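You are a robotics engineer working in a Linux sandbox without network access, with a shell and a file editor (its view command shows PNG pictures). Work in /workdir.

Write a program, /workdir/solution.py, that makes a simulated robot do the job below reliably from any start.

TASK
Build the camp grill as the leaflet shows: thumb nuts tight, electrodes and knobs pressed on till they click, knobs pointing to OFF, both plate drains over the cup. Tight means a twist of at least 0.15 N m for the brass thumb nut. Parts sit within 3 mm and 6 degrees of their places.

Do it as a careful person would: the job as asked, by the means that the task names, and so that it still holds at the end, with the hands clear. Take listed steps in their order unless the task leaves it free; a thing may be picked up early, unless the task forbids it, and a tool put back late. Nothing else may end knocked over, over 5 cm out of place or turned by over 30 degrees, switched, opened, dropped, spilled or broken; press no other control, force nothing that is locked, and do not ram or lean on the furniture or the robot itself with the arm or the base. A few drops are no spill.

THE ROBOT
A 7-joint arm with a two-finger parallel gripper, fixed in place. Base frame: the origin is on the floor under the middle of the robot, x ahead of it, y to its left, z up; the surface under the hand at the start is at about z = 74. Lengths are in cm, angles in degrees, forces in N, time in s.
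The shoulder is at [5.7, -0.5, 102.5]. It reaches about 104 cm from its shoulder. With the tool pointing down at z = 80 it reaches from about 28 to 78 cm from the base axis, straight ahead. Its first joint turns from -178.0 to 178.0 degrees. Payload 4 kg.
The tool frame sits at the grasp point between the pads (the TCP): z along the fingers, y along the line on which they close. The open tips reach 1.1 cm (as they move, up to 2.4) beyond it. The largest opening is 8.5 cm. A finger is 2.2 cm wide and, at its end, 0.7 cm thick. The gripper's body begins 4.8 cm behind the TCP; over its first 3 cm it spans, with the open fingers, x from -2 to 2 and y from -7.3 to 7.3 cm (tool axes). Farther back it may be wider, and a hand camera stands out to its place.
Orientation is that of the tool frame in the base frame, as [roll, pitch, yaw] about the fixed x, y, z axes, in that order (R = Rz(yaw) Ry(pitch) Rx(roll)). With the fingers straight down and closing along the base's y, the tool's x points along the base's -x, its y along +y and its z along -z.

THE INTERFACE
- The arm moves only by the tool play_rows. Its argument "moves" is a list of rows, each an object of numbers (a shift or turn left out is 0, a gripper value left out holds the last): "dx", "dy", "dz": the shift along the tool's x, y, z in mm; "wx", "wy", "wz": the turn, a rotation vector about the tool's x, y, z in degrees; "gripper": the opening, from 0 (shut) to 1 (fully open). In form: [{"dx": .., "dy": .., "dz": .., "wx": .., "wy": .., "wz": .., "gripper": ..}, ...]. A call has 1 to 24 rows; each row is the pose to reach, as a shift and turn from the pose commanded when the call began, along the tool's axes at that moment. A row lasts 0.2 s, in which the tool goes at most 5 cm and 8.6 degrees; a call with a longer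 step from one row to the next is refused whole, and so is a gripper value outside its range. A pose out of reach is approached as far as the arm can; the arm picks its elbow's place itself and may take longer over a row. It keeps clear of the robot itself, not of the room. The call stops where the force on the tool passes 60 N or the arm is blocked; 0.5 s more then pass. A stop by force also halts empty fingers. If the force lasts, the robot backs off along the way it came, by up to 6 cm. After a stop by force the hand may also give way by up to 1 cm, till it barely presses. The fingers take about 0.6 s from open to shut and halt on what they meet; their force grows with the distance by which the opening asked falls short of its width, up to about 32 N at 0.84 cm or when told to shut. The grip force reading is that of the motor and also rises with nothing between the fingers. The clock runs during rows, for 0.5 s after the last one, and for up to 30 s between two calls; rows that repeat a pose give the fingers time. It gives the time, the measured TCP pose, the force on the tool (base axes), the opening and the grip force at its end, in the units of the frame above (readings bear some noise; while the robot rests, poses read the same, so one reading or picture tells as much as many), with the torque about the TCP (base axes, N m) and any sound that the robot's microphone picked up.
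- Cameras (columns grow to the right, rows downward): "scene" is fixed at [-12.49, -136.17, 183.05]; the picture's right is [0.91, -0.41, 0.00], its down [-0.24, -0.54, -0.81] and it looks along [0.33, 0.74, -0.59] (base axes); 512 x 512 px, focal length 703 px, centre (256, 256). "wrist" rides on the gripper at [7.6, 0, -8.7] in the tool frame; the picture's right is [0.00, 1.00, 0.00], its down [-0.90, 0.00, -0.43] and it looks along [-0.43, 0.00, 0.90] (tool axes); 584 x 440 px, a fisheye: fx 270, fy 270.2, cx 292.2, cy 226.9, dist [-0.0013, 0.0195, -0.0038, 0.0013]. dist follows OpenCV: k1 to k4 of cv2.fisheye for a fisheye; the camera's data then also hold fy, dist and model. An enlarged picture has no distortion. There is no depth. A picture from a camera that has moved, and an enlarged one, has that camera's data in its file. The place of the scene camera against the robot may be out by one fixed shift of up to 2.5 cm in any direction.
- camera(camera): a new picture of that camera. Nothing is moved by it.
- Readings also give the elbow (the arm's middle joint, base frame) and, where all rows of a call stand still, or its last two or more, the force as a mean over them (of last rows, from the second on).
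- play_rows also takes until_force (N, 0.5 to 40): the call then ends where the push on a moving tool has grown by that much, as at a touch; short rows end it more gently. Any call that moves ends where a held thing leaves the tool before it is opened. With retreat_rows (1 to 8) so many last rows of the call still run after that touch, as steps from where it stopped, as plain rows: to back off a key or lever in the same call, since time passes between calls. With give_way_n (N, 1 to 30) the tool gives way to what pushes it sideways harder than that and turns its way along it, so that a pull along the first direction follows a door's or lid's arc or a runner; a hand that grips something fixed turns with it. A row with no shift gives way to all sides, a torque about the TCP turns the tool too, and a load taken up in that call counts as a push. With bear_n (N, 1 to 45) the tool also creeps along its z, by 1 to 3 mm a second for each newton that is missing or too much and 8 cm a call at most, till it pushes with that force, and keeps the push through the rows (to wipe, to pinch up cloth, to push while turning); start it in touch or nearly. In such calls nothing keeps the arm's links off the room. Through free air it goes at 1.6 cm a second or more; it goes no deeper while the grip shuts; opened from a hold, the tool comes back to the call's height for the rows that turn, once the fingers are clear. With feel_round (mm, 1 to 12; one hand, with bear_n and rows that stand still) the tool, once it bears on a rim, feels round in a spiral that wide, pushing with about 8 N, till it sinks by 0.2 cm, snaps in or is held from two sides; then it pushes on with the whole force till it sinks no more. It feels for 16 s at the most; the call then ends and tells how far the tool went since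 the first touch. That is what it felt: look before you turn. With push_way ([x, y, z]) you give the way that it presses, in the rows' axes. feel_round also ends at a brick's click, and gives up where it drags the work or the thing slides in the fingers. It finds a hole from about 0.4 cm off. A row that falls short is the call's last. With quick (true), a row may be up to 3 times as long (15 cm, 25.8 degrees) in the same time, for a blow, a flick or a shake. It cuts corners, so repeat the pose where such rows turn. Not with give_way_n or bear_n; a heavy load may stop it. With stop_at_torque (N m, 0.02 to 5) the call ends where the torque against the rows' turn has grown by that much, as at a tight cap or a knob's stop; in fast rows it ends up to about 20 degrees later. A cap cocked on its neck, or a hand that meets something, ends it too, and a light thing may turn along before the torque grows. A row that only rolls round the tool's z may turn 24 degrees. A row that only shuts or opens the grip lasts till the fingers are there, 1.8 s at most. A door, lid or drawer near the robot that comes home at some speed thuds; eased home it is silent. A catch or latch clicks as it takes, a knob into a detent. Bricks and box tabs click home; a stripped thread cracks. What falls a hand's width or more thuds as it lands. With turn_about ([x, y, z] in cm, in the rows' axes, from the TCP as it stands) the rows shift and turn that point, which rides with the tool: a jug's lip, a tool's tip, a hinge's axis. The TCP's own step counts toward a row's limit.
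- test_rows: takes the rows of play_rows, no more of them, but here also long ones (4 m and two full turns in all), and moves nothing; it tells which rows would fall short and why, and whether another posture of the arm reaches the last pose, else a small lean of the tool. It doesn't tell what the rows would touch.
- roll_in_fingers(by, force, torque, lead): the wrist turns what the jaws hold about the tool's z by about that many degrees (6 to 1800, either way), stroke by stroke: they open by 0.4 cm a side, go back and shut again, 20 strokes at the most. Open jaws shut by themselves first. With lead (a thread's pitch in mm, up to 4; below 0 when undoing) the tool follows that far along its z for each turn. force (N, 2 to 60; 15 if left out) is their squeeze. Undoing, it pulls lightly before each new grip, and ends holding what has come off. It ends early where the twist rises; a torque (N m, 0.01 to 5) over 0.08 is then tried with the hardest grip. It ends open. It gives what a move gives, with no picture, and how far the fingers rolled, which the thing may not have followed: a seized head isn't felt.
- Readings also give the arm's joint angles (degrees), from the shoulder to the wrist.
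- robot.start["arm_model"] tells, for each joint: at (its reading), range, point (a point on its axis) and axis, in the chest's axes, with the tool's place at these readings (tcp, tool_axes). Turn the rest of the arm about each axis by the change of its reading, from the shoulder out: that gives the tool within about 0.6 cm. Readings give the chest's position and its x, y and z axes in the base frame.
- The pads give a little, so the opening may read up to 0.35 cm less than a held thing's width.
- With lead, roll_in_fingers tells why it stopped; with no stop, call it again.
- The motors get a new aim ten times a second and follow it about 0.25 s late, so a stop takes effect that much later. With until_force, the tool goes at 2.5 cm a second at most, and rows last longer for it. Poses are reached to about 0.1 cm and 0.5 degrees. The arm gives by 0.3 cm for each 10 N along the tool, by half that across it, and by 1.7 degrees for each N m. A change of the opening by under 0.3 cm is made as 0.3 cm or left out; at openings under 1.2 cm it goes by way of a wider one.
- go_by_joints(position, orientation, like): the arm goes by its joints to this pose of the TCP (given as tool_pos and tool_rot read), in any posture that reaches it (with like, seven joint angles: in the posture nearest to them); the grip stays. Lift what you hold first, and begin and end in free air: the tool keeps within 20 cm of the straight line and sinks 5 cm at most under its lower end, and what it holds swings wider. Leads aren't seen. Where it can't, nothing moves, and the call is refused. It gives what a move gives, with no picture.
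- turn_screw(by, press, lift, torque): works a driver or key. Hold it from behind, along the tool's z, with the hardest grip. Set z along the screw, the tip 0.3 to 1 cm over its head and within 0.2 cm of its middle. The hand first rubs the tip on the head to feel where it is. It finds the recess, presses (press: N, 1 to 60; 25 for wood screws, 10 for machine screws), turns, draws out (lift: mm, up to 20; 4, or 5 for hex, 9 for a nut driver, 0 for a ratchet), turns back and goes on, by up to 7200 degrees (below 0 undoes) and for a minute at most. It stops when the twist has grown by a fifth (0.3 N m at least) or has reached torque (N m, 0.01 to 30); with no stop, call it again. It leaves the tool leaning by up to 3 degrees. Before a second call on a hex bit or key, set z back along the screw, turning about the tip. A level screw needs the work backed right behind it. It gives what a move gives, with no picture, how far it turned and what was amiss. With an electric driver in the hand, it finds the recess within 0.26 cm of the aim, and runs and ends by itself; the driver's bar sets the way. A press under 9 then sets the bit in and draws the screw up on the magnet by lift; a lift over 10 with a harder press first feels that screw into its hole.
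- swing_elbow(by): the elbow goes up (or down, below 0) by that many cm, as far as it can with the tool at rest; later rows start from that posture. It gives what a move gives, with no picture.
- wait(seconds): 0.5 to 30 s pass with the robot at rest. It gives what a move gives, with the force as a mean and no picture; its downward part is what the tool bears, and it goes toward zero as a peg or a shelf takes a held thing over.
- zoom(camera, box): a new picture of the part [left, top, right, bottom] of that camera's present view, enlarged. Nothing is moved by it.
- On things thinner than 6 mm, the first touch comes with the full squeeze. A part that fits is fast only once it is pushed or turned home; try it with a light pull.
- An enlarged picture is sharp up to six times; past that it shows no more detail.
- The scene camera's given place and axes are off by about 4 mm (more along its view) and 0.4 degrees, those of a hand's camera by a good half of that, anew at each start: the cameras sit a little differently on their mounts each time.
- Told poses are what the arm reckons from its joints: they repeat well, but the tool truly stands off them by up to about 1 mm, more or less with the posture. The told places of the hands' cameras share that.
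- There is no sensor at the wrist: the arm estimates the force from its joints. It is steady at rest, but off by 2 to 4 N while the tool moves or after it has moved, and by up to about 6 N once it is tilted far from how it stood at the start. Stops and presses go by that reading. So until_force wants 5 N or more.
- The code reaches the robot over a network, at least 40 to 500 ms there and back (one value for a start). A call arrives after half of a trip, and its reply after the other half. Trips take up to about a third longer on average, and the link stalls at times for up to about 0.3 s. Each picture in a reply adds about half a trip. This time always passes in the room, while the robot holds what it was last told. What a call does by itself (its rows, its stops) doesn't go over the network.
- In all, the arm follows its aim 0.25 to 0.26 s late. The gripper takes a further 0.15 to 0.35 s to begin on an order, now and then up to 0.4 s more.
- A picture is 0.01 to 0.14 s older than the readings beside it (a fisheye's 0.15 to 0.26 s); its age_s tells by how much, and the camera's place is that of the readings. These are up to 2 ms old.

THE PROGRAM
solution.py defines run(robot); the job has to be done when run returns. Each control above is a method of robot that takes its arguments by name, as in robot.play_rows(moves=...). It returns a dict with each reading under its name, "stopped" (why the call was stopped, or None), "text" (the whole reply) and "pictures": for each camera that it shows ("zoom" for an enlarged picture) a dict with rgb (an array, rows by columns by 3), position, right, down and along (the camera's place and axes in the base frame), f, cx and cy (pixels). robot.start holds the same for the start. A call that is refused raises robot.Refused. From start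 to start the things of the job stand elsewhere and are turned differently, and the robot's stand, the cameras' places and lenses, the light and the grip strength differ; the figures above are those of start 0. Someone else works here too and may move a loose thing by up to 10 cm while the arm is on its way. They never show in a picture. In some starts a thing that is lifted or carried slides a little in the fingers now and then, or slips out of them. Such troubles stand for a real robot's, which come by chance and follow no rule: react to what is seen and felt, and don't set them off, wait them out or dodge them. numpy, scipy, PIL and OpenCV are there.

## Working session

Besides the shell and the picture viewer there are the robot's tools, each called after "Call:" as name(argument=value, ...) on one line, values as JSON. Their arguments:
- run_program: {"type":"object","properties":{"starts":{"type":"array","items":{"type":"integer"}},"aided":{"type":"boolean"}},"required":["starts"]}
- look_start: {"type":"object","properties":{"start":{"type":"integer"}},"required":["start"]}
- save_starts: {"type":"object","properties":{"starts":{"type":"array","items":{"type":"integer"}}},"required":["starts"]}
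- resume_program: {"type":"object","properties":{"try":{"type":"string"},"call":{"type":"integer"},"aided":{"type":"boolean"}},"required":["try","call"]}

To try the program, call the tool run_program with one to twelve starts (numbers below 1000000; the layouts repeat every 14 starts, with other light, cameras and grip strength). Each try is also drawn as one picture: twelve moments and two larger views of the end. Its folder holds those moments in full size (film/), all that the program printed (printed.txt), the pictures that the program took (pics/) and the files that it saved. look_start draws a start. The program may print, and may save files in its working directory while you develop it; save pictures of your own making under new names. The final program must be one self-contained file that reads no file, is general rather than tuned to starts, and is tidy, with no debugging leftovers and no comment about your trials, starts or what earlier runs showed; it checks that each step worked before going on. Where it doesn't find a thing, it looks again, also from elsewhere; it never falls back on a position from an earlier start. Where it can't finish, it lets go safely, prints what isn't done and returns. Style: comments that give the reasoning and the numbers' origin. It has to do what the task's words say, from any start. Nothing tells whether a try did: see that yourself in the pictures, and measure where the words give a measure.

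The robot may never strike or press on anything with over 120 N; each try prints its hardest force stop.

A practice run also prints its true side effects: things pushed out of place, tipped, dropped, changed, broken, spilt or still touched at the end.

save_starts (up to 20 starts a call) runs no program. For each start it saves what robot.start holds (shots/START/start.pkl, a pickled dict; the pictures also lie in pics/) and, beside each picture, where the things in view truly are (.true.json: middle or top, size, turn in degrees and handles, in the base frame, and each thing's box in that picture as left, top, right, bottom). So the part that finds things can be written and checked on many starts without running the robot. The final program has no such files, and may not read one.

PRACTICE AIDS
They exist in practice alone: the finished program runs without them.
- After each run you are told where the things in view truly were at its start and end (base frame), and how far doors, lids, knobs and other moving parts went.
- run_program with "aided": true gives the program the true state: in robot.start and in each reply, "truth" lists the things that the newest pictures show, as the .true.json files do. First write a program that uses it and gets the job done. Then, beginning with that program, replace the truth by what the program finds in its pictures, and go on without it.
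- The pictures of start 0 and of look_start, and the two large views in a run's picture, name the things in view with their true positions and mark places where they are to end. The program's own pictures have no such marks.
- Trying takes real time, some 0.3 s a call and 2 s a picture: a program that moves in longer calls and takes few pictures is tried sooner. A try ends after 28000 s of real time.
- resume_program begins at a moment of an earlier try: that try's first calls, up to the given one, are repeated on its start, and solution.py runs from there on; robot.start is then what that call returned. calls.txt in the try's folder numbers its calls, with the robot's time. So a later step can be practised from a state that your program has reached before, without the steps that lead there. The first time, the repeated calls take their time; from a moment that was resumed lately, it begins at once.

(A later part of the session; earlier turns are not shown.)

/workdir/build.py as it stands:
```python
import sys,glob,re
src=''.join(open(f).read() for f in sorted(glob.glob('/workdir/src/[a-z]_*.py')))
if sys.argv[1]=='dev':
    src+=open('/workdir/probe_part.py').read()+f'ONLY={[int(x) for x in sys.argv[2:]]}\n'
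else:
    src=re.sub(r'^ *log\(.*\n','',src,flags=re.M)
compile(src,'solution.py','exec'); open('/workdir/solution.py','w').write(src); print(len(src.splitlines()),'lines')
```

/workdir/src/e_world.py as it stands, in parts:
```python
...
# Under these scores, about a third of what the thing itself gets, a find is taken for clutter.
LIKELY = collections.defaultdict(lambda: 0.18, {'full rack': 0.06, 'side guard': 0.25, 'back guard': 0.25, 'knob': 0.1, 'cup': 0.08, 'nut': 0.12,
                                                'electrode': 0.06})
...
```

```bash
cd /workdir && cat src/d_finder.py src/f_plans.py
```

```text
# ---------------------------------------------------------------- finding things by colour, in views laid flat

def ramp(x, low, high):
    return np.clip((x - low) / (high - low), 0, 1)


def outline_of(picture, solids, T):
    """A mask of the pixels that these solids cover."""
    mask = np.zeros(picture.rgb.shape[:2], np.uint8)
    for solid in solids:
        ends = solid.corners[:, None], solid.corners[None]
        points = np.concatenate([(ends[0] + (ends[1] - ends[0]) * t).reshape(-1, 3) for t in (0.25, 0.5, 1)]) \
            if len(solid.corners) <= 12 else solid.corners
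        cv2.fillConvexPoly(mask, cv2.convexHull(picture.pixel(apply(T, points)).clip(-3000, 3000).astype(np.int32)), 1)
    return mask


def log_colours(picture):
    r, g, b = np.log(picture.rgb.astype(np.float32) + 3).transpose(2, 0, 1)
    return g, r - g, b - g


def wood_colour(pictures):
    """The table's colour: that of the lighter half of all warm pixels, as the floor is of a darker wood."""
    g, red, blue = np.concatenate([np.reshape(log_colours(p), (3, -1))[:, ::7] for p in pictures], axis=1)
    warm = (red - blue > 0.45) & (blue < -0.25)
    warm &= g >= np.median(g[warm])
    return np.median([g[warm], red[warm], blue[warm]], axis=1)


def colours_of(picture, shown, wood):
    """Each pixel's share in a few colour classes, judged against the table's wood so that light and cast drop out.

    In logarithms against that wood, anything grey has 0.4 more blue and 0.2 less red than green,
    the box's paint 0.45 less red, brass 0.2 to 0.6 less blue, and the black plates 1.1 less of all.
    """
    g, red, blue = (a - float(b) for a, b in zip(log_colours(picture), wood))
    weight = (shown & (abs(red) < 0.08) & (abs(blue) < 0.1)) * np.exp(5 * g).clip(0, 1.5)
    near = [cv2.blur(cv2.blur(x, (81, 81)), (81, 81)) for x in (weight * g, weight)]
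    light = g - near[0] / (near[1] + 0.02)
    detail = g - cv2.blur(g, (11, 11))
    neutral, brass, dim = ramp(blue, 0.13, 0.28), ramp(-blue, 0.07, 0.22) * ramp(-red, -0.3, -0.2), ramp(-light, 0.4, 0.75)
    green = ramp(-red, 0.28, 0.38) * ramp(-blue, -0.5, -0.4)
    return {'wood': (1 - neutral) * (1 - brass) * (1 - dim) * ramp(-red, -0.16, -0.08), 'brass': brass, 'green': green,
            'neutral': neutral * (1 - green), 'grey': neutral * (1 - green) * (1 - dim), 'dark': dim * ramp(blue, 0.05, 0.2) * (1 - green),
            'white': neutral * ramp(light, -0.1, 0.12), 'red': ramp(red, 0.12, 0.35),
            'hole': ramp(-detail, 0.15, 0.5), 'shine': ramp(detail, 0.05, 0.3) * ramp(blue, 0.05, 0.2), 'brightness': g}


def patch(x0, x1, y0, y1, count=4):
    return np.array([(x, y) for x in np.linspace(x0, x1, count) for y in np.linspace(y0, y1, count)])


def frame(x, y0, y1):
    return np.array([p for p in patch(-x, x, y0, y1, 7) if abs(p[0]) == x or p[1] in (y0, y1)])


def ring(r, y=0.0):
    return circle(0, y, 0, r, 12)[:, :2]


def flanks(x, y0, y1):
    return np.array([(s * x, y) for s in (-1, 1) for y in np.linspace(y0, y1, 8)])


def rails(half, *ys):
    return np.array([(x, y) for x in np.linspace(-half, half, 12) for y in ys])


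# How each thing looks from above: the height at which to lay the views flat, the step of the search (cm, degrees),
# and regions of its own frame with the colour that they show (~ for "anything but"). The first one holds the origin.
LOOKS = {
    'box': (5.0, 1.0, 6, [('neutral', patch(-13, 13, -4, 10)), ('green', patch(-14, -4, -11.5, -7)), ('green', patch(4, 14, -11.5, -7))]),
    'leaflet': (0.3, 0.5, 3, [('grey', rails(20, 0.5)), ('grey', patch(-19, 19, 1, 9, 7)), ('~neutral', rails(20, -0.9))]),
    'plate': (2.0, 0.75, 6, [('dark', patch(-6.9, 6.9, -7.6, 8.8, 7)), ('~dark', frame(8.9, -9.6, 10.8))]),
    'tent': (1.4, 0.5, 10, [('neutral', patch(-2, 2, -4.3, 4.3)), ('dark', patch(-2, 2, -4.3, 4.3)), ('~neutral', frame(3.2, -5.7, 5.7))]),
    'knob': (2.7, 0.25, 10, [('neutral', patch(-1, 1, -1, 0.1)), ('red', patch(-0.1, 0.1, 0.55, 0.9, 2)), ('dark', patch(-0.2, 0.2, -1.3, 0, 3)),
                             ('grey', flanks(1.15, -0.5, 0.5))]),
    'burner': (1.7, 0.25, 4, [('neutral', patch(-0.3, 0.3, -5.5, 6.6, 9)), ('~neutral', flanks(1.8, -6, 6.5)), ('~neutral', patch(0, 0, 8, 8.5, 2))]),
    'cup': (3.5, 0.25, 10, [('neutral', patch(-2.4, 2.4, -1.5, 1.5)), ('~neutral', frame(3.6, -2.7, 2.7)), ('shine', frame(2.66, -1.76, 1.76))]),
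    'full rack': (8.55, 0.25, 2, [('shine', rails(4.3, 0)), ('shine', rails(4.3, RACK_PITCH)), ('shine', rails(7.2, -RACK_PITCH)),
                               ('~shine', rails(4.3, -4.4, -2.6, -0.9, 0.9, 2.6, 4.4)), ('~shine', flanks(7, 0, 0))]),
    'back guard': (8.55, 0.25, 2, [('shine', rails(7.2, 0)), ('~shine', rails(7.2, -0.9, 0.9))]),
    'side guard': (8.55, 0.25, 3, [('shine', rails(4.3, 0)), ('~shine', rails(4.3, -0.9, 0.9)), ('~shine', flanks(7, -0.1, 0.1))]),
    'block': (1.8, 0.25, 5, [('wood', patch(-1.2, 1.2, -1.2, 1.2)), ('hole', ring(0.12) + (BLOCK_HOLE_X, 0)), ('hole', ring(0.12) - (BLOCK_HOLE_X, 0)),
                             ('wood', frame(3.5, -1.3, 1.3))]),
    'nut': (1.7, 0.25, 360, [('brass', ring(0.7)), ('~brass', ring(2.2)), ('~neutral', ring(0.8))]),
    'electrode': (0.9, 0.25, 15, [('white', patch(-0.3, 0.3, 0.25, 1.5)), ('~neutral', flanks(1.3, -1, 2)), ('neutral', patch(0, 0, -0.8, -0.2, 3)),
                                  ('~white', ring(2.6, 0.5))]),
}
CELL = 0.25


class Overview:
    """Wrist pictures of a stretch of the table, from which things are picked out one by one."""

    def __init__(self, pictures, low, high, level, wood):
        self.pictures, self.low, self.level = pictures, np.array(low[:2], float), level
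        self.size = np.ceil(np.subtract(high[:2], low[:2])).astype(int)
        self.shown = []
        for picture in pictures:
            rows, columns = np.indices(picture.rgb.shape[:2])
            # A fisheye picture is black beyond about 64 degrees from its axis.
            shown = np.hypot(columns - picture.centre[0], rows - picture.centre[1]) < (9 if picture.dist is None else 1.08) * picture.focal[0]
            for shape, T, _ in picture.blockers:
                ahead = [s for s in shape.solids if apply(inv(picture.pose) @ T, s.corners)[:, 2].min() > 0.5]
                shown &= cv2.dilate(outline_of(picture, ahead, T), np.ones((7, 7))) == 0
            self.shown.append(shown)
            picture.colours = colours_of(picture, shown, wood)
        self.area = np.ones(self.size * round(1 / CELL), bool)

    def remove(self, thing):
        """Blanks a thing that is accounted for, so that no other is found in its place."""
        for picture, shown in zip(self.pictures, self.shown):
            picture.blockers.append((thing.shape, thing.pose, 0))
            covered = cv2.findNonZero(outline_of(picture, thing.shape.solids, thing.pose))
            if covered is not None:
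                shown &= cv2.dilate(cv2.fillConvexPoly(np.zeros(shown.shape, np.uint8), cv2.convexHull(covered), 1), np.ones((5, 5))) == 0

    def flat(self, names, height):
        """Maps (x by y) of these colours at a height over the table; near and steep views count most."""
        x, y = np.meshgrid(*(a + 0.5 + np.arange(n) for a, n in zip(self.low, self.size)), indexing='ij')
        points = np.stack([x, y, np.full(x.shape, self.level + height)], -1)
        maps, total = {name: 0 for name in names}, 1e-4
        for picture, shown in zip(self.pictures, self.shown):
            pixels, weight = (cv2.resize(a.astype(np.float32), self.area.shape[::-1]) for a in
                              (picture.pixel(points), (40 / np.linalg.norm(points - picture.eye, axis=-1)) ** 8))
            weight = weight * picture.inside(pixels, 2) * (sample(shown.astype(np.uint8), pixels) > 0)
            total = total + weight
            maps = {name: maps[name] + weight * sample(picture.colours[name], pixels) for name in names}
        return {name: (maps[name] / total * self.area).astype(np.float32) for name in names}

    def table(self):
        """The corners of the rectangle round the large, light, even stretches of wood."""
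        maps = self.flat(['wood', 'brightness'], 0)
        step = cv2.morphologyEx(cv2.blur(maps['brightness'], (3, 3)), cv2.MORPH_GRADIENT, np.ones((5, 5)))
        wood = cv2.morphologyEx(((maps['wood'] > 0.6) & (step < 0.15)).astype(np.uint8), cv2.MORPH_OPEN, np.ones((9, 9)))
        _, labels, stats, _ = cv2.connectedComponentsWithStats(wood)
        large = 1 + np.flatnonzero(stats[1:, cv2.CC_STAT_AREA] > 0.1 * stats[1:, cv2.CC_STAT_AREA].max())
        bright = np.array([np.percentile(maps['brightness'][labels == i], 80) for i in large])
        large = large[bright > bright.max() - 0.3]
        corners = cv2.boxPoints(cv2.minAreaRect(cv2.findNonZero(np.isin(labels, large).astype(np.uint8))))
        return self.low + CELL * corners[:, ::-1]

    def keep_to(self, corners):
        cells = np.rint((corners - self.low) / CELL)[:, ::-1].astype(np.int32)
        self.area = cv2.fillConvexPoly(np.zeros(self.area.shape, np.uint8), cells, 1) > 0

    def bare_places(self):
        """Points, 2 cm apart, round which the table is plain wood for 3 cm."""
        maps = self.flat(['wood', 'brightness'], 0)
        step = cv2.morphologyEx(cv2.blur(maps['brightness'], (3, 3)), cv2.MORPH_GRADIENT, np.ones((5, 5)))
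        plain = cv2.erode(((maps['wood'] > 0.7) & (step < 0.11)).astype(np.uint8), np.ones((25, 25)))
        return lifted(self.low + 8 * CELL * np.argwhere(plain[::8, ::8]), self.level)

    def candidates(self, look, most):
        """The best places for a look, as (score, pose on the table)."""
        height, step, turn, regions = LOOKS[look]
        maps = self.flat({name.lstrip('~') for name, _ in regions}, height)
        stride = round(step / CELL)
        seeds = cv2.blur(maps[regions[0][0]], (5, 5))[::stride, ::stride]
        if look == 'block':
            seeds = seeds * cv2.dilate(maps['hole'], np.ones((19, 19)))
        places = np.argwhere(seeds > 0.25 * seeds.max() + 0.01) * stride
        if not len(places):
            return []
        yaws = np.arange(0, 360, turn)
        scores = np.ones((len(places), len(yaws)), np.float32)
        for name, points in regions:
            offsets = np.array([points @ rot(EZ, yaw)[:2, :2].T for yaw in yaws]) / CELL
            live = np.nonzero(scores > 0.3 * scores.max())
            mean = np.concatenate([sample(maps[name.lstrip('~')], (places[i, None] + offsets[j])[..., ::-1]).mean(1) for i, j in
                                   zip(*(np.array_split(k, 1 + len(k) // 30000) for k in live))])
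            kept = scores[live] * (1 - mean if name[0] == '~' else mean)
            scores[:] = 0
            scores[live] = kept
            if not kept.any():
                return []
        best, found = scores.max(1), []
        while len(found) < most and best.max() > 0:
            i = best.argmax()
            found.append((float(best[i]), flat_pose(*(self.low + CELL * (places[i] + 0.5)), self.level, yaws[scores[i].argmax()])))
            apart = (places - places[i]) * CELL @ found[-1][1][:2, :2]
            best[(np.abs(apart) < np.abs(regions[0][1]).max(0) + 1.8).all(1)] = 0
        return found


# ---------------------------------------------------------------- from a likely place to a thing with a pose

class Thing:
    def __init__(self, kind, T):
        self.kind, self.shape, self.pose = kind, SHAPES[kind], T
        self.placed = False

    @property
    def middle(self):
        return apply(self.pose, self.shape.middle)

    @property
    def corners(self):
        return apply(self.pose, self.shape.corners)

    def freedom(self, shift, turn):
        """How it may be off while it rests: burners also slope and roll a little; guards lean 3 degrees, and slide in their slots."""
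        own = {'burner': [(0, 0, 0.06, 0, 0, 0), (0, 0, 0, 2, 0, 0), (0, 0, 0, 0, 4, 0)],
               'guard': [(0, -0.21, 0, 3, 0, 0), (0.6, 0, 0, 0, 0, 0)]}.get(self.kind.split()[-1], np.zeros((0, 6)))
        return np.r_[on_table(shift, turn), in_axes(self.pose, own)]


def in_axes(T, twists):
    return (np.reshape(twists, (-1, 2, 3)) @ T[:3, :3].T).reshape(-1, 6)


LYING = pose(rot(EX, -90), (0, 0, 0.65))  # an electrode on its side, pin along y
HALF_TURNS = [flat_pose(0, 0, 0, yaw) for yaw in (0, 180)]
IN_RACK = [('rack', np.eye(4))] + [(kind, flat_pose(0, i * RACK_PITCH, RACK_FLOOR))
                                   for i, kind in ((-1, 'back guard'), (0, 'side guard'), (1, 'side guard'))]

# What a look may turn out to be: kinds with their poses in the look's frame.
READINGS = {
    'plate': [(kind, flat_pose(0, 0.6, 0, yaw) @ flat_pose(0, -0.6, 0)) for kind in ('flat plate', 'ribbed plate') for yaw in (0, 90, 180, 270)],
    'full rack': [('full rack', turn) for turn in HALF_TURNS],
    'back guard': [('back guard', flat_pose(0, 0, RACK_FLOOR))],
    'side guard': [('side guard', flat_pose(0, 0, RACK_FLOOR))],
    'burner': [('burner', flat_pose(0, 0.3, 0) @ turn @ rest) for turn in HALF_TURNS for rest in (flat_pose(0, 0, 0.9), pose(rot(EX, 4), (0, 0, 1.5)))],
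    'nut': [('nut', flat_pose(0, 0, 0, yaw)) for yaw in (0, 30)],
    'electrode': [('electrode', flat_pose(0, 0.9, 0) @ turn @ flat_pose(0, -0.9, 0) @ LYING) for turn in HALF_TURNS],
}
# How far a look's place and turn may be off (cm, degrees): long things slide along their look.
VAGUE = {'box': (0.8, 3), 'leaflet': (1.5, 2), 'plate': (0.6, 3), 'burner': (0.7, 2), 'full rack': (0.7, 2), 'nut': (0.3, 12),
         'knob': (0.3, 12), 'electrode': (0.3, 10)}
OUTLINE = {'plate': lambda p: (np.abs(p[:, 2] - 1.3) > 0.25) | (np.abs(p[:, 0]) > 6.2) | (p[:, 1] < -7)}  # all but the faint ribs


def lifted(points, z):
    return np.c_[points, np.full(len(points), z)]


# Small spots that tell a thing's front from its back, and the plates apart: drain lip, brass ring, pointer, shank.
SIGNS = {
    'flat plate': [('dark', lifted(patch(5.3, 6.7, -9.2, -8.7), 1.12))],
    'ribbed plate': [('dark', lifted(patch(-6.7, -5.3, -9.2, -8.7), 1.12))],
    'burner': [('~neutral', lifted(patch(-0.2, 0.2, -6.8, -6.45), 0.92)), ('neutral', lifted(flanks(0.7, 4.4, 6.4), 0.22))],
    'knob': [('red', lifted(patch(-0.08, 0.08, 0.55, 0.95), 2.77))],
    'electrode': [('neutral', lifted(patch(-0.1, 0.1, -0.34, -0.34), -0.6)), ('neutral', lifted(patch(-0.1, 0.1, -0.34, -0.34), -0.9)),
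                  ('~neutral', lifted(flanks(0.35, -0.1, -0.1), 2.5))],
}


def signs_shown(thing, pictures):
    """A factor from 0.2 to 1 for each of the thing's signs; a sign that no picture shows counts half."""
    factor = 1.0
    for name, spots in SIGNS.get(thing.kind, ()):
        seen, points = [0.5], apply(thing.pose, spots)
        for picture in pictures:
            pixels = picture.pixel(points)
            free = picture.inside(pixels) & ~picture.blocked(points) & ~thing.shape.hides(spots, apply(inv(thing.pose), picture.eye))
            seen += list(sample(picture.colours[name.lstrip('~')], pixels[None])[0][free])
        factor *= 0.2 + 0.8 * (1 - np.mean(seen) if name[0] == '~' else np.mean(seen))
    if 'plate' in thing.kind:
        # The ribs are faint: from afar a fifth of their edges show, against a thirtieth by chance on the flat plate.
        ribs = ramp(support([Edges(SHAPES['ribbed plate'], thing.pose, p, 0, 900, lambda q: ~OUTLINE['plate'](q)) for p in pictures[:3]]), 0.04, 0.13)
        factor *= 0.3 + 0.7 * (ribs if thing.kind == 'ribbed plate' else 1 - ribs)
    return factor


def best_views(pictures, thing, most):
    middle = thing.middle[None]
    views = [p for p in pictures if p.inside(p.pixel(middle), 8)[0] and not p.blocked(middle)[0]]
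    return sorted(views, key=lambda p: np.linalg.norm(p.eye - middle))[:most]


def recognise(overview, look, count):
    """The best `count` things with this look, by their colours and by how their edges fit, each with its score."""
    found = []
    for colour, T in overview.candidates(look, count + 2):
        if len(found) >= count and colour < 0.5 * found[count - 1][2]:
            break
        tried = []
        for kind, rest in READINGS.get(look, [(look, np.eye(4))]):
            thing = Thing(kind, T @ rest)
            views = best_views(overview.pictures, thing, 4)
            thing.pose, shown = fit(thing.shape, thing.pose, views[:3], thing.freedom(*VAGUE.get(look, (0.4, 5))), keep=OUTLINE.get(look))
            tried.append((shown * signs_shown(thing, views), thing))
        shown, thing = max(tried, key=lambda x: x[0])
        found.append((shown * np.sqrt(colour), thing, colour))
    chosen = []
    for score, thing, _ in sorted(found, key=lambda x: -x[0]):
        if all(np.linalg.norm((thing.middle - other.middle)[:2]) > 1.5 for _, other in chosen):
            chosen.append((score, thing))
    return chosen[:count]


# ---------------------------------------------------------------- grasps, and the moves that take a thing to its place

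class Grasp:
    """A tool pose in a thing's frame, on a part of it that is `width` across. `cost` ranks it among the others."""

    def __init__(self, point, camera_heading, lean, width, lowest, cost=0.0, rest=np.eye(4), final=True, roll=0.0, slack=0.9):
        # A lean turns the tool about the closing line, above 0 with the camera up. The pads' lowest corner comes down
        # to `lowest`, and the stretch of the pads that lies at the point's height is centred on the point.
        R = hand_down(camera_heading) @ rot(EY, lean)
        end, ahead = tip(width), towards(camera_heading)
        outline = np.array([(-1.1, 0, end - PAD_LENGTH), (-1.1, 0, end), (1.1, 0, end), (1.1, 0, end - PAD_LENGTH)]) @ R.T
        outline = np.linspace(outline, np.roll(outline, -1, axis=0), 80).reshape(-1, 3)
        lift = lowest - outline[:, 2].min()
        along = outline[np.abs(outline[:, 2] + lift - point[2]) < 0.03] @ ahead
        place = np.array([point[0], point[1], lift]) - (along.min() + along.max()) / 2 * ahead
        self.pose = inv(rest) @ turned(pose(R, place), rot(ahead, roll), np.array(point))
        self.width, self.final, self.roll = width, final, abs(roll)
        self.gap = width + slack  # the opening on the way in and out
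        self.cost = cost + abs(lean) / 10 + abs(roll) / 3


def plate_grasps(s):
    """A side wall is pinched down to the plate's floor, abreast of its weight. The inner one is free only for the first plate."""
    walls = [((-s * 7.4, 0.6, 1.9), 90, 0), ((s * 7.4, 0.6, 1.9), 90, 6)] + [((0, 9.35, 1.9), 0, 10)] * (s > 0)  # ribs run up to the back wall
    return [Grasp(point, way + turn, lean, 0.35, 1.1, cost + abs(lean) / 10)
            for point, way, cost in walls for turn in (0, 180) for lean in (0, 10, -10, 20, 30)]


def guard_grasps():
    return [Grasp((-lean / 15, 0, 7.0), 0, lean, 0.3, 6.0, abs(lean) / 30, slack=1.9) for lean in (0, 15, -15, 30, 40)]


# Grasps that are not `final` cannot set the part into the grill; they serve to fetch it from afar or to turn it.
GRASPS = {
    'burner': [Grasp((0, y, 0), way, lean, 1.8, lowest, cost + (y < -1) * 2 + (way < 0) * 2, roll=roll) for y in (-0.9, -3) for way in (90, -90)
               for lean in (0, -12, 12, -25, 25) for roll, lowest, cost in ((0, -0.65, 0), (0, -0.4, 1), (-6, -0.4, 1), (6, -0.4, 1))],
    'nut': [Grasp((0, 0, 1.5), 0, 0, 2.15, 0.95)] + [Grasp((0, 0, 1.3), 0, lean, 2.15, 0.3, final=False) for lean in (-15, 15, 30, 42, 54)],
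    # Lying, the electrode is taken from over its pin, so that the hand is still above it once it stands.
    'electrode': [Grasp((0, y, 0.65), -90 * np.sign(lean), lean, 1.3, 0.12, cost - abs(lean) / 10, LYING)
                  for lean, y, cost in ((-40, 1.2, 1), (-35, 1.25, 1.5), (50, 1.05, 1), (57, 1.05, 1.5))] +
                 [Grasp((0, 0.85, 0.65), way, lean, 1.3, 0.15, 0, LYING, False) for way in (90, -90) for lean in (0, -15, 15, 30, 42)] +
                 [Grasp((0, 0, 1.0), 0, lean, 1.3, 0.3) for lean in (0, 12, 24)] +
                 [Grasp((0, 0.85, 0.65), way, 0, 1.3, 0.35, 0, LYING, False, roll) for way in (90, -90) for roll in (-10, 10)],
    'tent': [Grasp((0, y, 0.7), 90, lean, 4.82, lowest, abs(y) / 2 + cost, slack=slack) for y in (0, -1.6, 1.6) for lean in (0, -12, 15, 30)
             for lowest, slack, cost in ((0.15, 1.0, 0), (0.4, 0.6, 4))],
    'knob': [Grasp((0, -0.1, 2.3), way, lean, 1.14, 1.78, final=abs(lean) < 20) for way in (90, -90) for lean in (0, 15, 30)] +
            [Grasp((0, 0, 0.6), way, lean, 3.82, 0.15, 2, final=False) for way in range(0, 360, 45) for lean in (0, 20, 35, 48)],
    'cup': [Grasp((0, 0, 3.0), 90, lean, 5.6, 2.3) for lean in (0, 12)] +
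           [Grasp((0, 0, 2.5), way, lean, width, 1.5, 1, final=False) for way, width in ((90, 5.6), (0, 3.8)) for lean in (0, 20, 35, 48)],
    'flat plate': plate_grasps(1), 'ribbed plate': plate_grasps(-1),
    'back guard': guard_grasps(), 'side guard': guard_grasps(),
    # One of the rack's outer cheeks, with the pads' tips stopping short of the guard behind it.
    'rack': [Grasp((x, y, 1.4), 90, lean, 1.6, 0.15) for x in (-4, 4) for lean, y in ((30, -5.15), (42, -5.3))],
}
# How many turns about its own z leave a thing the same.
TWINS = {'nut': 6, 'electrode': 24, 'tent': 2, 'cup': 2, 'back guard': 2, 'side guard': 2, 'rack': 2}
HOVER = 7.0

# One pick and place. `base` is the box or the wooden block where the part ends up in one of them, and None on the table.
Move = collections.namedtuple('Move', 'grasp start end base')


def holds(model, relief, kind, place, final=False):
    """For each grasp that works on a thing at this place: its cost there, and the twin of the pose that goes with it."""
    count, found = TWINS.get(kind, 1), {}
    # A guard has 4 degrees of play in its rack and its clips; leaning it by 3 lets the arm reach 2 cm further.
    place, leans = (upright(place), (0, -3, 3)) if kind in GUARDS else (place, (0,))
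    twins = [(place @ pose(rot(EZ, 360 * k / count) @ rot(EX, lean)), abs(lean)) for k in range(count) for lean in leans]
    for index, grasp in enumerate(GRASPS[kind]):
        for T, extra in twins if grasp.final or not final else ():
            tool = T @ grasp.pose
            if abs(angle(tool[:3, 1], EZ) - 90) > grasp.roll + 7.5 or tool[2, 2] > -0.5:
                continue
            ease = min(model.ease(tool), model.ease(shifted(tool, HOVER * EZ)))
            room = relief.room(tool, grasp.gap) if ease > 0 else None
            if room is not None:
                cost = grasp.cost / 2 + extra + 4 * (0.8 - room) + max(0, 25 - ease) / 6 + abs(model.polar(tool)[5]) / 300
                found[index] = min(found.get(index, (99, None)), (cost, T), key=lambda x: x[0])
    return found


def resting_places(world, model, relief, thing):
    """Where a thing may be set down on its way, to be taken afresh: on bare table in easy reach, or an electrode in the block."""
    reach = np.linalg.norm((world.bare - model.column)[:, :2], axis=1)
    order = np.argsort(np.abs(reach - 56) + 0.15 * np.linalg.norm(world.bare - thing.middle, axis=1))
    rest = LYING if thing.kind == 'electrode' else flat_pose(0, 0, -thing.shape.corners[:, 2].min())
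    spots = []
    for spot in world.bare[order] if 'guard' not in thing.kind else ():
        round_it = np.concatenate([circle(*spot[:2], world.level + 0.1, r) for r in np.arange(0, thing.shape.radius + 3, 1.5)])
        if len(spots) < 3 and all(np.linalg.norm(spot - other) > 9 for other in spots) and relief.above(round_it, 1.6) > 0:
            spots.append(spot)
    places = [(flat_pose(*spot, heading(spot - model.column) + yaw) @ rest, None) for spot in spots for yaw in range(0, 360, 45)]
    # Slanting pads reach a little below the electrode's shoulder, so it is left to sink the last bit by itself.
    holes = [(stand.pose @ flat_pose(x, 0, BLOCK_TOP + 0.5), stand) for stand in world.all('block') for x in (-BLOCK_HOLE_X, BLOCK_HOLE_X)]
    return places + [(T, stand) for T, stand in holes if thing.kind == 'electrode' and relief.above(T[None, :3, 3], 0.4) > 0]


def plan(world, model, thing, goal):
    """The cheapest chain of moves that brings a thing to its goal, as (cost, moves); each move costs 6 by itself."""
    relief = world.relief(thing)
    here, there = holds(model, relief, thing.kind, thing.pose), holds(model, relief, thing.kind, goal, True)

    def joined(so_far, taken, set_down, base):
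        cost, i = min(((taken[i][0] + set_down[i][0] + 6, i) for i in taken if i in set_down), default=(np.inf, None))
        return so_far[0] + cost, [] if i is None else so_far[1] + [Move(GRASPS[thing.kind][i], taken[i][1], set_down[i][1], base)]

    def cheapest(chains):
        return min(chains, key=lambda chain: chain[0])

    best = joined((0, []), here, there, world.box)
    if best[0] > 13 and here and there:
        stops = [(holds(model, relief, thing.kind, T), base) for T, base in resting_places(world, model, relief, thing)]
        once = [joined((0, []), here, *stop) for stop in stops]
        twice = [cheapest(joined(chain, before[0], *stop) for chain, before in zip(once, stops)) for stop in stops]
        best = cheapest([best] + [joined(chain, stop[0], there, world.box) for chain, stop in zip(once + twice, stops * 2)])
    return best if np.isfinite(best[0]) else (np.inf, [])


def pair_up(world, model, places):
    """Pairs the loose parts of a step with its open places, as (cost, part, index of the place); 99 stands for no way."""
    loose = world.loose(dict(places))
    costs = {(thing, i): min(99, plan(world, model, thing, world.box.pose @ T)[0])
             for thing in loose for i, (kind, T) in enumerate(places) if thing.kind == kind}
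    pairings = [[(costs.get((thing, i), 999), thing, i) for i, thing in enumerate(order)] for order in itertools.permutations(loose, len(places))]
    return sorted(min(pairings, key=lambda pairs: sum(pair[0] for pair in pairs)), key=lambda pair: pair[0])


def nearer_place(world, model, rack, guards):
    """The shortest clear slide of the rack after which the hand reaches all of its guards, as a move."""
    relief = world.relief(rack, *guards)
    here = holds(model, relief, 'rack', rack.pose)
    points = np.concatenate([apply(thing.pose, thing_cloud(thing.kind)) for thing in [rack] + guards]) + 0.1 * EZ
    home = heading(model.column - rack.middle)
    slides = itertools.product(range(6, 27, 2), range(-75, 76, 15), range(-45, 46, 15))
    for far, way, turn in sorted(slides, key=lambda x: x[0] + abs(x[2]) / 4 + abs(x[1]) / 50):
        T = shifted(turned(rack.pose, rot(EZ, turn), rack.middle), far * towards(home + way))
        if all(any(model.ease(shifted(T @ inv(rack.pose) @ upright(guard.pose) @ half @ grasp.pose, HOVER * EZ)) > 0
                   for grasp in GRASPS[guard.kind][:3] for half in HALF_TURNS) for guard in guards[::-1]) and \
                all(relief.above(apply(between(rack.pose, T, t) @ inv(rack.pose), points), 1.6) > 0 for t in np.linspace(0.3, 1, 8)):
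            there = holds(model, relief, 'rack', T)
            for i in sorted(here, key=lambda i: here[i][0]):
                if i in there:
                    return Move(GRASPS['rack'][i], here[i][1], T @ inv(rack.pose) @ here[i][1], None)
    raise Trouble('the rack cannot be brought into reach')


# The leaflet's steps 2 to 9: the parts of each, with their poses in the box's frame.
STEPS = {
    'burners on their studs': [('burner', flat_pose(s * BURNER_X, STUD_Y - TAB_HOLE_Y, BURNER_Z)) for s in (-1, 1)],
    'thumb nuts tight': [('nut', flat_pose(s * BURNER_X, STUD_Y, BURNER_Z + 0.2)) for s in (-1, 1)],
    'electrodes clicked in': [('electrode', flat_pose(s * SOCKET_X, SOCKET_Y, SOCKET_TOP)) for s in (-1, 1)],
    'heat tents on their saddles': [('tent', flat_pose(s * BURNER_X, 0.11, SADDLE_TOP)) for s in (-1, 1)],
    'knobs clicked on at OFF': [('knob', flat_pose(s * STEM_X, STEM_Y, DECK_TOP + 0.53)) for s in (-1, 1)],
    'drip cup in its recess': [('cup', flat_pose(0, RECESS_Y, RECESS_FLOOR))],
    'plates draining over the cup': [(kind, flat_pose(s * 7.7, 2.08, RIM_TOP - 0.8)) for kind, s in (('flat plate', -1), ('ribbed plate', 1))],
    'wind guards in their clips': [('back guard', flat_pose(0, BACK_SLOT_Y, CLIP_FLOOR))] +
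                                  [('side guard', flat_pose(s * SIDE_SLOT_X, SIDE_SLOT_Y, CLIP_FLOOR, 90)) for s in (-1, 1)],
}
```

```bash
cd /workdir && sed -i "s/'cup': 0.08, 'nut': 0.12,/'cup': 0.08, 'nut': 0.17,/" src/d_finder.py && python3 build.py dev && cat probe_part.py
```

```text
1952 lines


# ---- dev harness
import pickle, traceback, time
class Proxy:
    def __init__(s,r): s.r=r; s.n=0; s.start=r.start; s.Refused=r.Refused
    def __getattr__(s,k):
        f=getattr(s.r,k)
        def g(**a):
            s.n+=1; r=f(**a)
            if k not in('zoom','camera'): open('replies.txt','a').write(f"[{s.n}] {k} {len(a.get('moves',()))} { {x:y for x,y in a.items() if x not in ('moves','position','like','orientation')} } {line(r)}\n")
            return r
        return g
P=None
def fmt(x):
    if isinstance(x,(float,np.floating)): return f'{x:.2f}'
    if isinstance(x,(tuple,list,np.ndarray)): return '('+' '.join(fmt(y) for y in x)+')'
    return str(x)
def log(*a):
    t=f'[{P.n}] '+' '.join(map(fmt,a)); open('log.txt','a').write(t+'\n')
    if a[0]=='TROUBLE': print(t[:90],flush=True)
def line(r):
    extra=[l[:110].replace('the force on the tool changed by as much as was asked; the commanded pose now lies on the row','F') for l in r['text'].split('\n') if not l.split(':')[0] in ('clock','tool_pos','tool_rot','ft_force','ft_torque','grip_width','gripper_force','joint angles','elbow','chest position','chest axes','mean force') and not l.startswith('joints allow')]
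    return ' '.join(map(fmt,(r['clock'],r['tool_pos'],r['tool_rot'],'F',r['ft_force'],'T',r['ft_torque'],'w',r['grip_width'],'J',np.round(r['joint angles']).astype(int),extra)))
def brief(arm):
    r=arm.reply; return ' '.join(map(fmt,('t',r['clock'],'z',r['tool_pos'][2],'F',r['ft_force'],'Tz',r['ft_torque'][2],'w',r['grip_width'],'heard'*('heard' in r['text']),'S'*bool(r['stopped']))))
_fit=fit; LAST={}
def fit(shape,T,pictures,*a,**k):
    r=_fit(shape,T,pictures,*a,**k)
    if len(pictures)<3 and all(p.dist is None for p in pictures):
        name=[n for n,s in SHAPES.items() if s is shape]
        for p in pictures:
            LAST[P.n]=LAST.get(P.n,0)+1
            if LAST[P.n]>8: continue
            im=(255*(p.rgb/255.)**.7).astype(np.uint8)[...,::-1].copy(); e=Edges(shape,r[0],p,0,5000,k.get('keep'))
            for (u,v),s in zip(e.pixels,e.support()): cv2.circle(im,(int(u*16),int(v*16)),12,(0,255,0) if s>.4 else (255,0,255),-1,cv2.LINE_AA,4)
            cv2.imwrite(f'o{P.n:04d}_{LAST[P.n]}_{(name+["x"])[0].replace(" ","")}.jpg',im)
    return r
_locate=Scout.locate
def locate(self,thing,T,pictures,freedom,pivot=None,*a,**k):
    r=_locate(self,thing,T,pictures,freedom,pivot,*a,**k)
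    names={id(s):n for n,s in SHAPES.items()}
    pickle.dump((P.n,thing.kind,T,freedom,pivot,r,self.arm.pose,self.arm.width,[(p.told,p.mount,[(names.get(id(s)),B,g) for s,B,g in p.blockers]) for p in pictures]),open('fits.pkl','ab'))
    return r
Scout.locate=locate
_run=run
def tolerant(robot):
    job=Job(robot); job.survey()
    for step,places in STEPS.items():
        places=list(places)
        while places:
            n=len(places)
            try: job.persist(job.fill_one,places)
            except (Trouble,robot.Refused) as e:
                print('GAVE UP',step,e); log('GAVE UP',step,str(e)); job.free_hand(); break
    if job.way_back: job.persist(job.return_rack)
    job.rise(12)
def run(robot):
    global P,TRIES
    P=Proxy(robot); t0=time.time()
    for i,k in list(enumerate(STEPS)):
        if ONLY and i+2 not in ONLY: del STEPS[k]
    if ONLY: TRIES=3
    try: (tolerant if ONLY else _run)(P)
    except Exception: traceback.print_exc()
    print('calls',P.n,'real',round(time.time()-t0),'cpu',round(time.process_time()))
```

Call:
run_program(starts=[32,33])

```text
start 32: the program ran to its end; ended at 1201 s after 533 calls; force stops 0; side effects: none; picture: runs/026_start32/film.png
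truly, at the start (base frame, cm): green fire box middle [43.0, 15.0, 77.7], turned -90.0 degrees; burner tube middle [29.0, 40.8, 75.5], turned 177.0 degrees; heat tent middle [45.1, -14.4, 75.1], turned -148.0 degrees; flat cooking plate middle [52.7, 44.5, 75.3], turned -94.0 degrees; burner tube middle [34.0, 40.5, 75.5], turned 177.0 degrees; heat tent middle [31.3, -15.1, 75.1], turned 117.0 degrees; ribbed cooking plate middle [69.2, -30.1, 75.3], turned 127.0 degrees; side wind guard middle [43.6, 63.6, 78.6], turned 7.0 degrees; side wind guard middle [44.0, 60.1, 78.6], turned 7.0 degrees; back wind guard middle [44.5, 56.6, 78.6], turned 7.0 degrees; drip cup middle [42.3, 71.1, 75.8], turned 158.0 degrees; brass thumb nut middle [32.5, -32.2, 75.0], turned -133.0 degrees; spark electrode middle [36.3, -5.7, 74.6], turned 97.0 degrees; grey gas knob middle [29.4, -25.4, 75.4], turned 29.0 degrees; brass thumb nut middle [53.0, -11.4, 75.0], turned -14.0 degrees; spark electrode middle [57.0, -4.8, 74.6], turned 129.0 degrees
truly, at the end (base frame, cm): green fire box middle [43.0, 15.0, 77.7], turned -90.0 degrees; flat cooking plate middle [44.9, 22.8, 82.1], turned -90.0 degrees; ribbed cooking plate middle [44.9, 7.3, 82.1], turned -90.0 degrees; side wind guard middle [45.5, 31.2, 82.0], turned 0.0 degrees; side wind guard middle [45.5, -1.3, 82.0], turned 180.0 degrees; back wind guard middle [55.2, 15.0, 82.0], turned 90.0 degrees; drip cup middle [34.1, 15.0, 79.2], turned 90.0 degrees; grey gas knob middle [33.3, 24.2, 81.2], turned -91.0 degrees; grey gas knob middle [33.3, 5.8, 81.2], turned -90.0 degrees; burner block middle [31.5, 42.3, 74.7], turned -93.0 degrees; leaflet middle [74.8, 23.0, 87.3], turned -90.0 degrees
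The grill is built.
calls 533 real 1239 cpu 64

start 33: the program ran to its end; ended at 423 s after 337 calls; force stops 0; side effects: none; picture: runs/026_start33/film.png
truly, at the start (base frame, cm): green fire box middle [44.1, 39.0, 77.7], turned 41.0 degrees; burner tube middle [12.2, 41.0, 75.5], turned -141.0 degrees; heat tent middle [47.9, 9.5, 75.1], turned -65.0 degrees; flat cooking plate middle [28.1, 60.3, 75.3], turned 37.0 degrees; burner tube middle [16.0, 44.2, 75.5], turned -141.0 degrees; heat tent middle [56.7, 2.8, 75.1], turned -39.0 degrees; ribbed cooking plate middle [64.3, 19.1, 75.3], turned 130.0 degrees; side wind guard middle [12.1, 76.4, 78.6], turned 27.0 degrees; side wind guard middle [13.7, 73.3, 78.6], turned 27.0 degrees; back wind guard middle [15.3, 70.2, 78.6], turned 27.0 degrees; drip cup middle [0.0, 61.6, 75.8], turned 148.0 degrees; brass thumb nut middle [88.2, 28.9, 75.0], turned -55.0 degrees; spark electrode middle [72.3, 30.6, 74.6], turned -89.0 degrees; grey gas knob middle [76.8, -7.0, 75.4], turned -68.0 degrees; brass thumb nut middle [61.8, 32.6, 75.0], turned 89.0 degrees; spark electrode middle [63.4, -5.0, 74.6], turned 136.0 degrees
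truly, at the end (base frame, cm): green fire box middle [44.1, 39.0, 77.7], turned 41.0 degrees; burner tube middle [7.4, 14.7, 5.6], turned -32.0 degrees; heat tent middle [47.9, 9.5, 75.1], turned -65.0 degrees; flat cooking plate middle [28.1, 60.3, 75.3], turned 37.0 degrees; burner tube middle [48.9, 45.2, 78.0], turned 41.0 degrees; heat tent middle [56.7, 2.8, 75.1], turned -39.0 degrees; ribbed cooking plate middle [64.3, 19.1, 75.3], turned 130.0 degrees; side wind guard middle [12.1, 76.4, 78.6], turned 27.0 degrees; side wind guard middle [13.7, 73.3, 78.6], turned 27.0 degrees; back wind guard middle [15.3, 70.2, 78.6], turned 27.0 degrees; drip cup middle [0.0, 61.6, 75.8], turned 148.0 degrees; brass thumb nut middle [88.2, 28.9, 75.0], turned -55.0 degrees; spark electrode middle [72.3, 30.6, 74.6], turned -89.0 degrees; grey gas knob middle [76.8, -7.0, 75.4], turned -68.0 degrees; brass thumb nut middle [61.8, 32.6, 75.0], turned 89.0 degrees; spark electrode middle [63.4, -5.0, 74.6], turned 136.0 degrees
[63] TROUBLE it slipped out of the fingers t 134.60 z 85.85 F (-0.40 -0.60 1.70) Tz -0.16 
[115] TROUBLE a burner is not to be found t 195.30 z 104.20 F (1.00 -0.60 1.00) Tz 0.08 w 
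[159] TROUBLE a burner is not to be found t 239.10 z 104.22 F (1.50 -0.30 2.00) Tz -0.21 w
[203] TROUBLE a burner is not to be found t 283.60 z 104.22 F (0.60 0.50 0.70) Tz -0.12 w 
[247] TROUBLE a burner is not to be found t 328.30 z 104.18 F (0.00 -1.40 1.20) Tz -0.14 w
[291] TROUBLE a burner is not to be found t 372.70 z 104.15 F (0.10 -0.40 1.40) Tz -0.01 w
[335] TROUBLE a burner is not to be found t 417.20 z 104.13 F (0.80 0.00 1.20) Tz -0.20 w 
Stopped, as a burner is not to be found. Not done: burners on their studs; thumb nuts tight; electrodes clicked in; heat tents on their saddles; knobs clicked on at OFF; drip cup in its recess; plates draining over the cup; wind guards in their clips
calls 337 real 530 cpu 54
```

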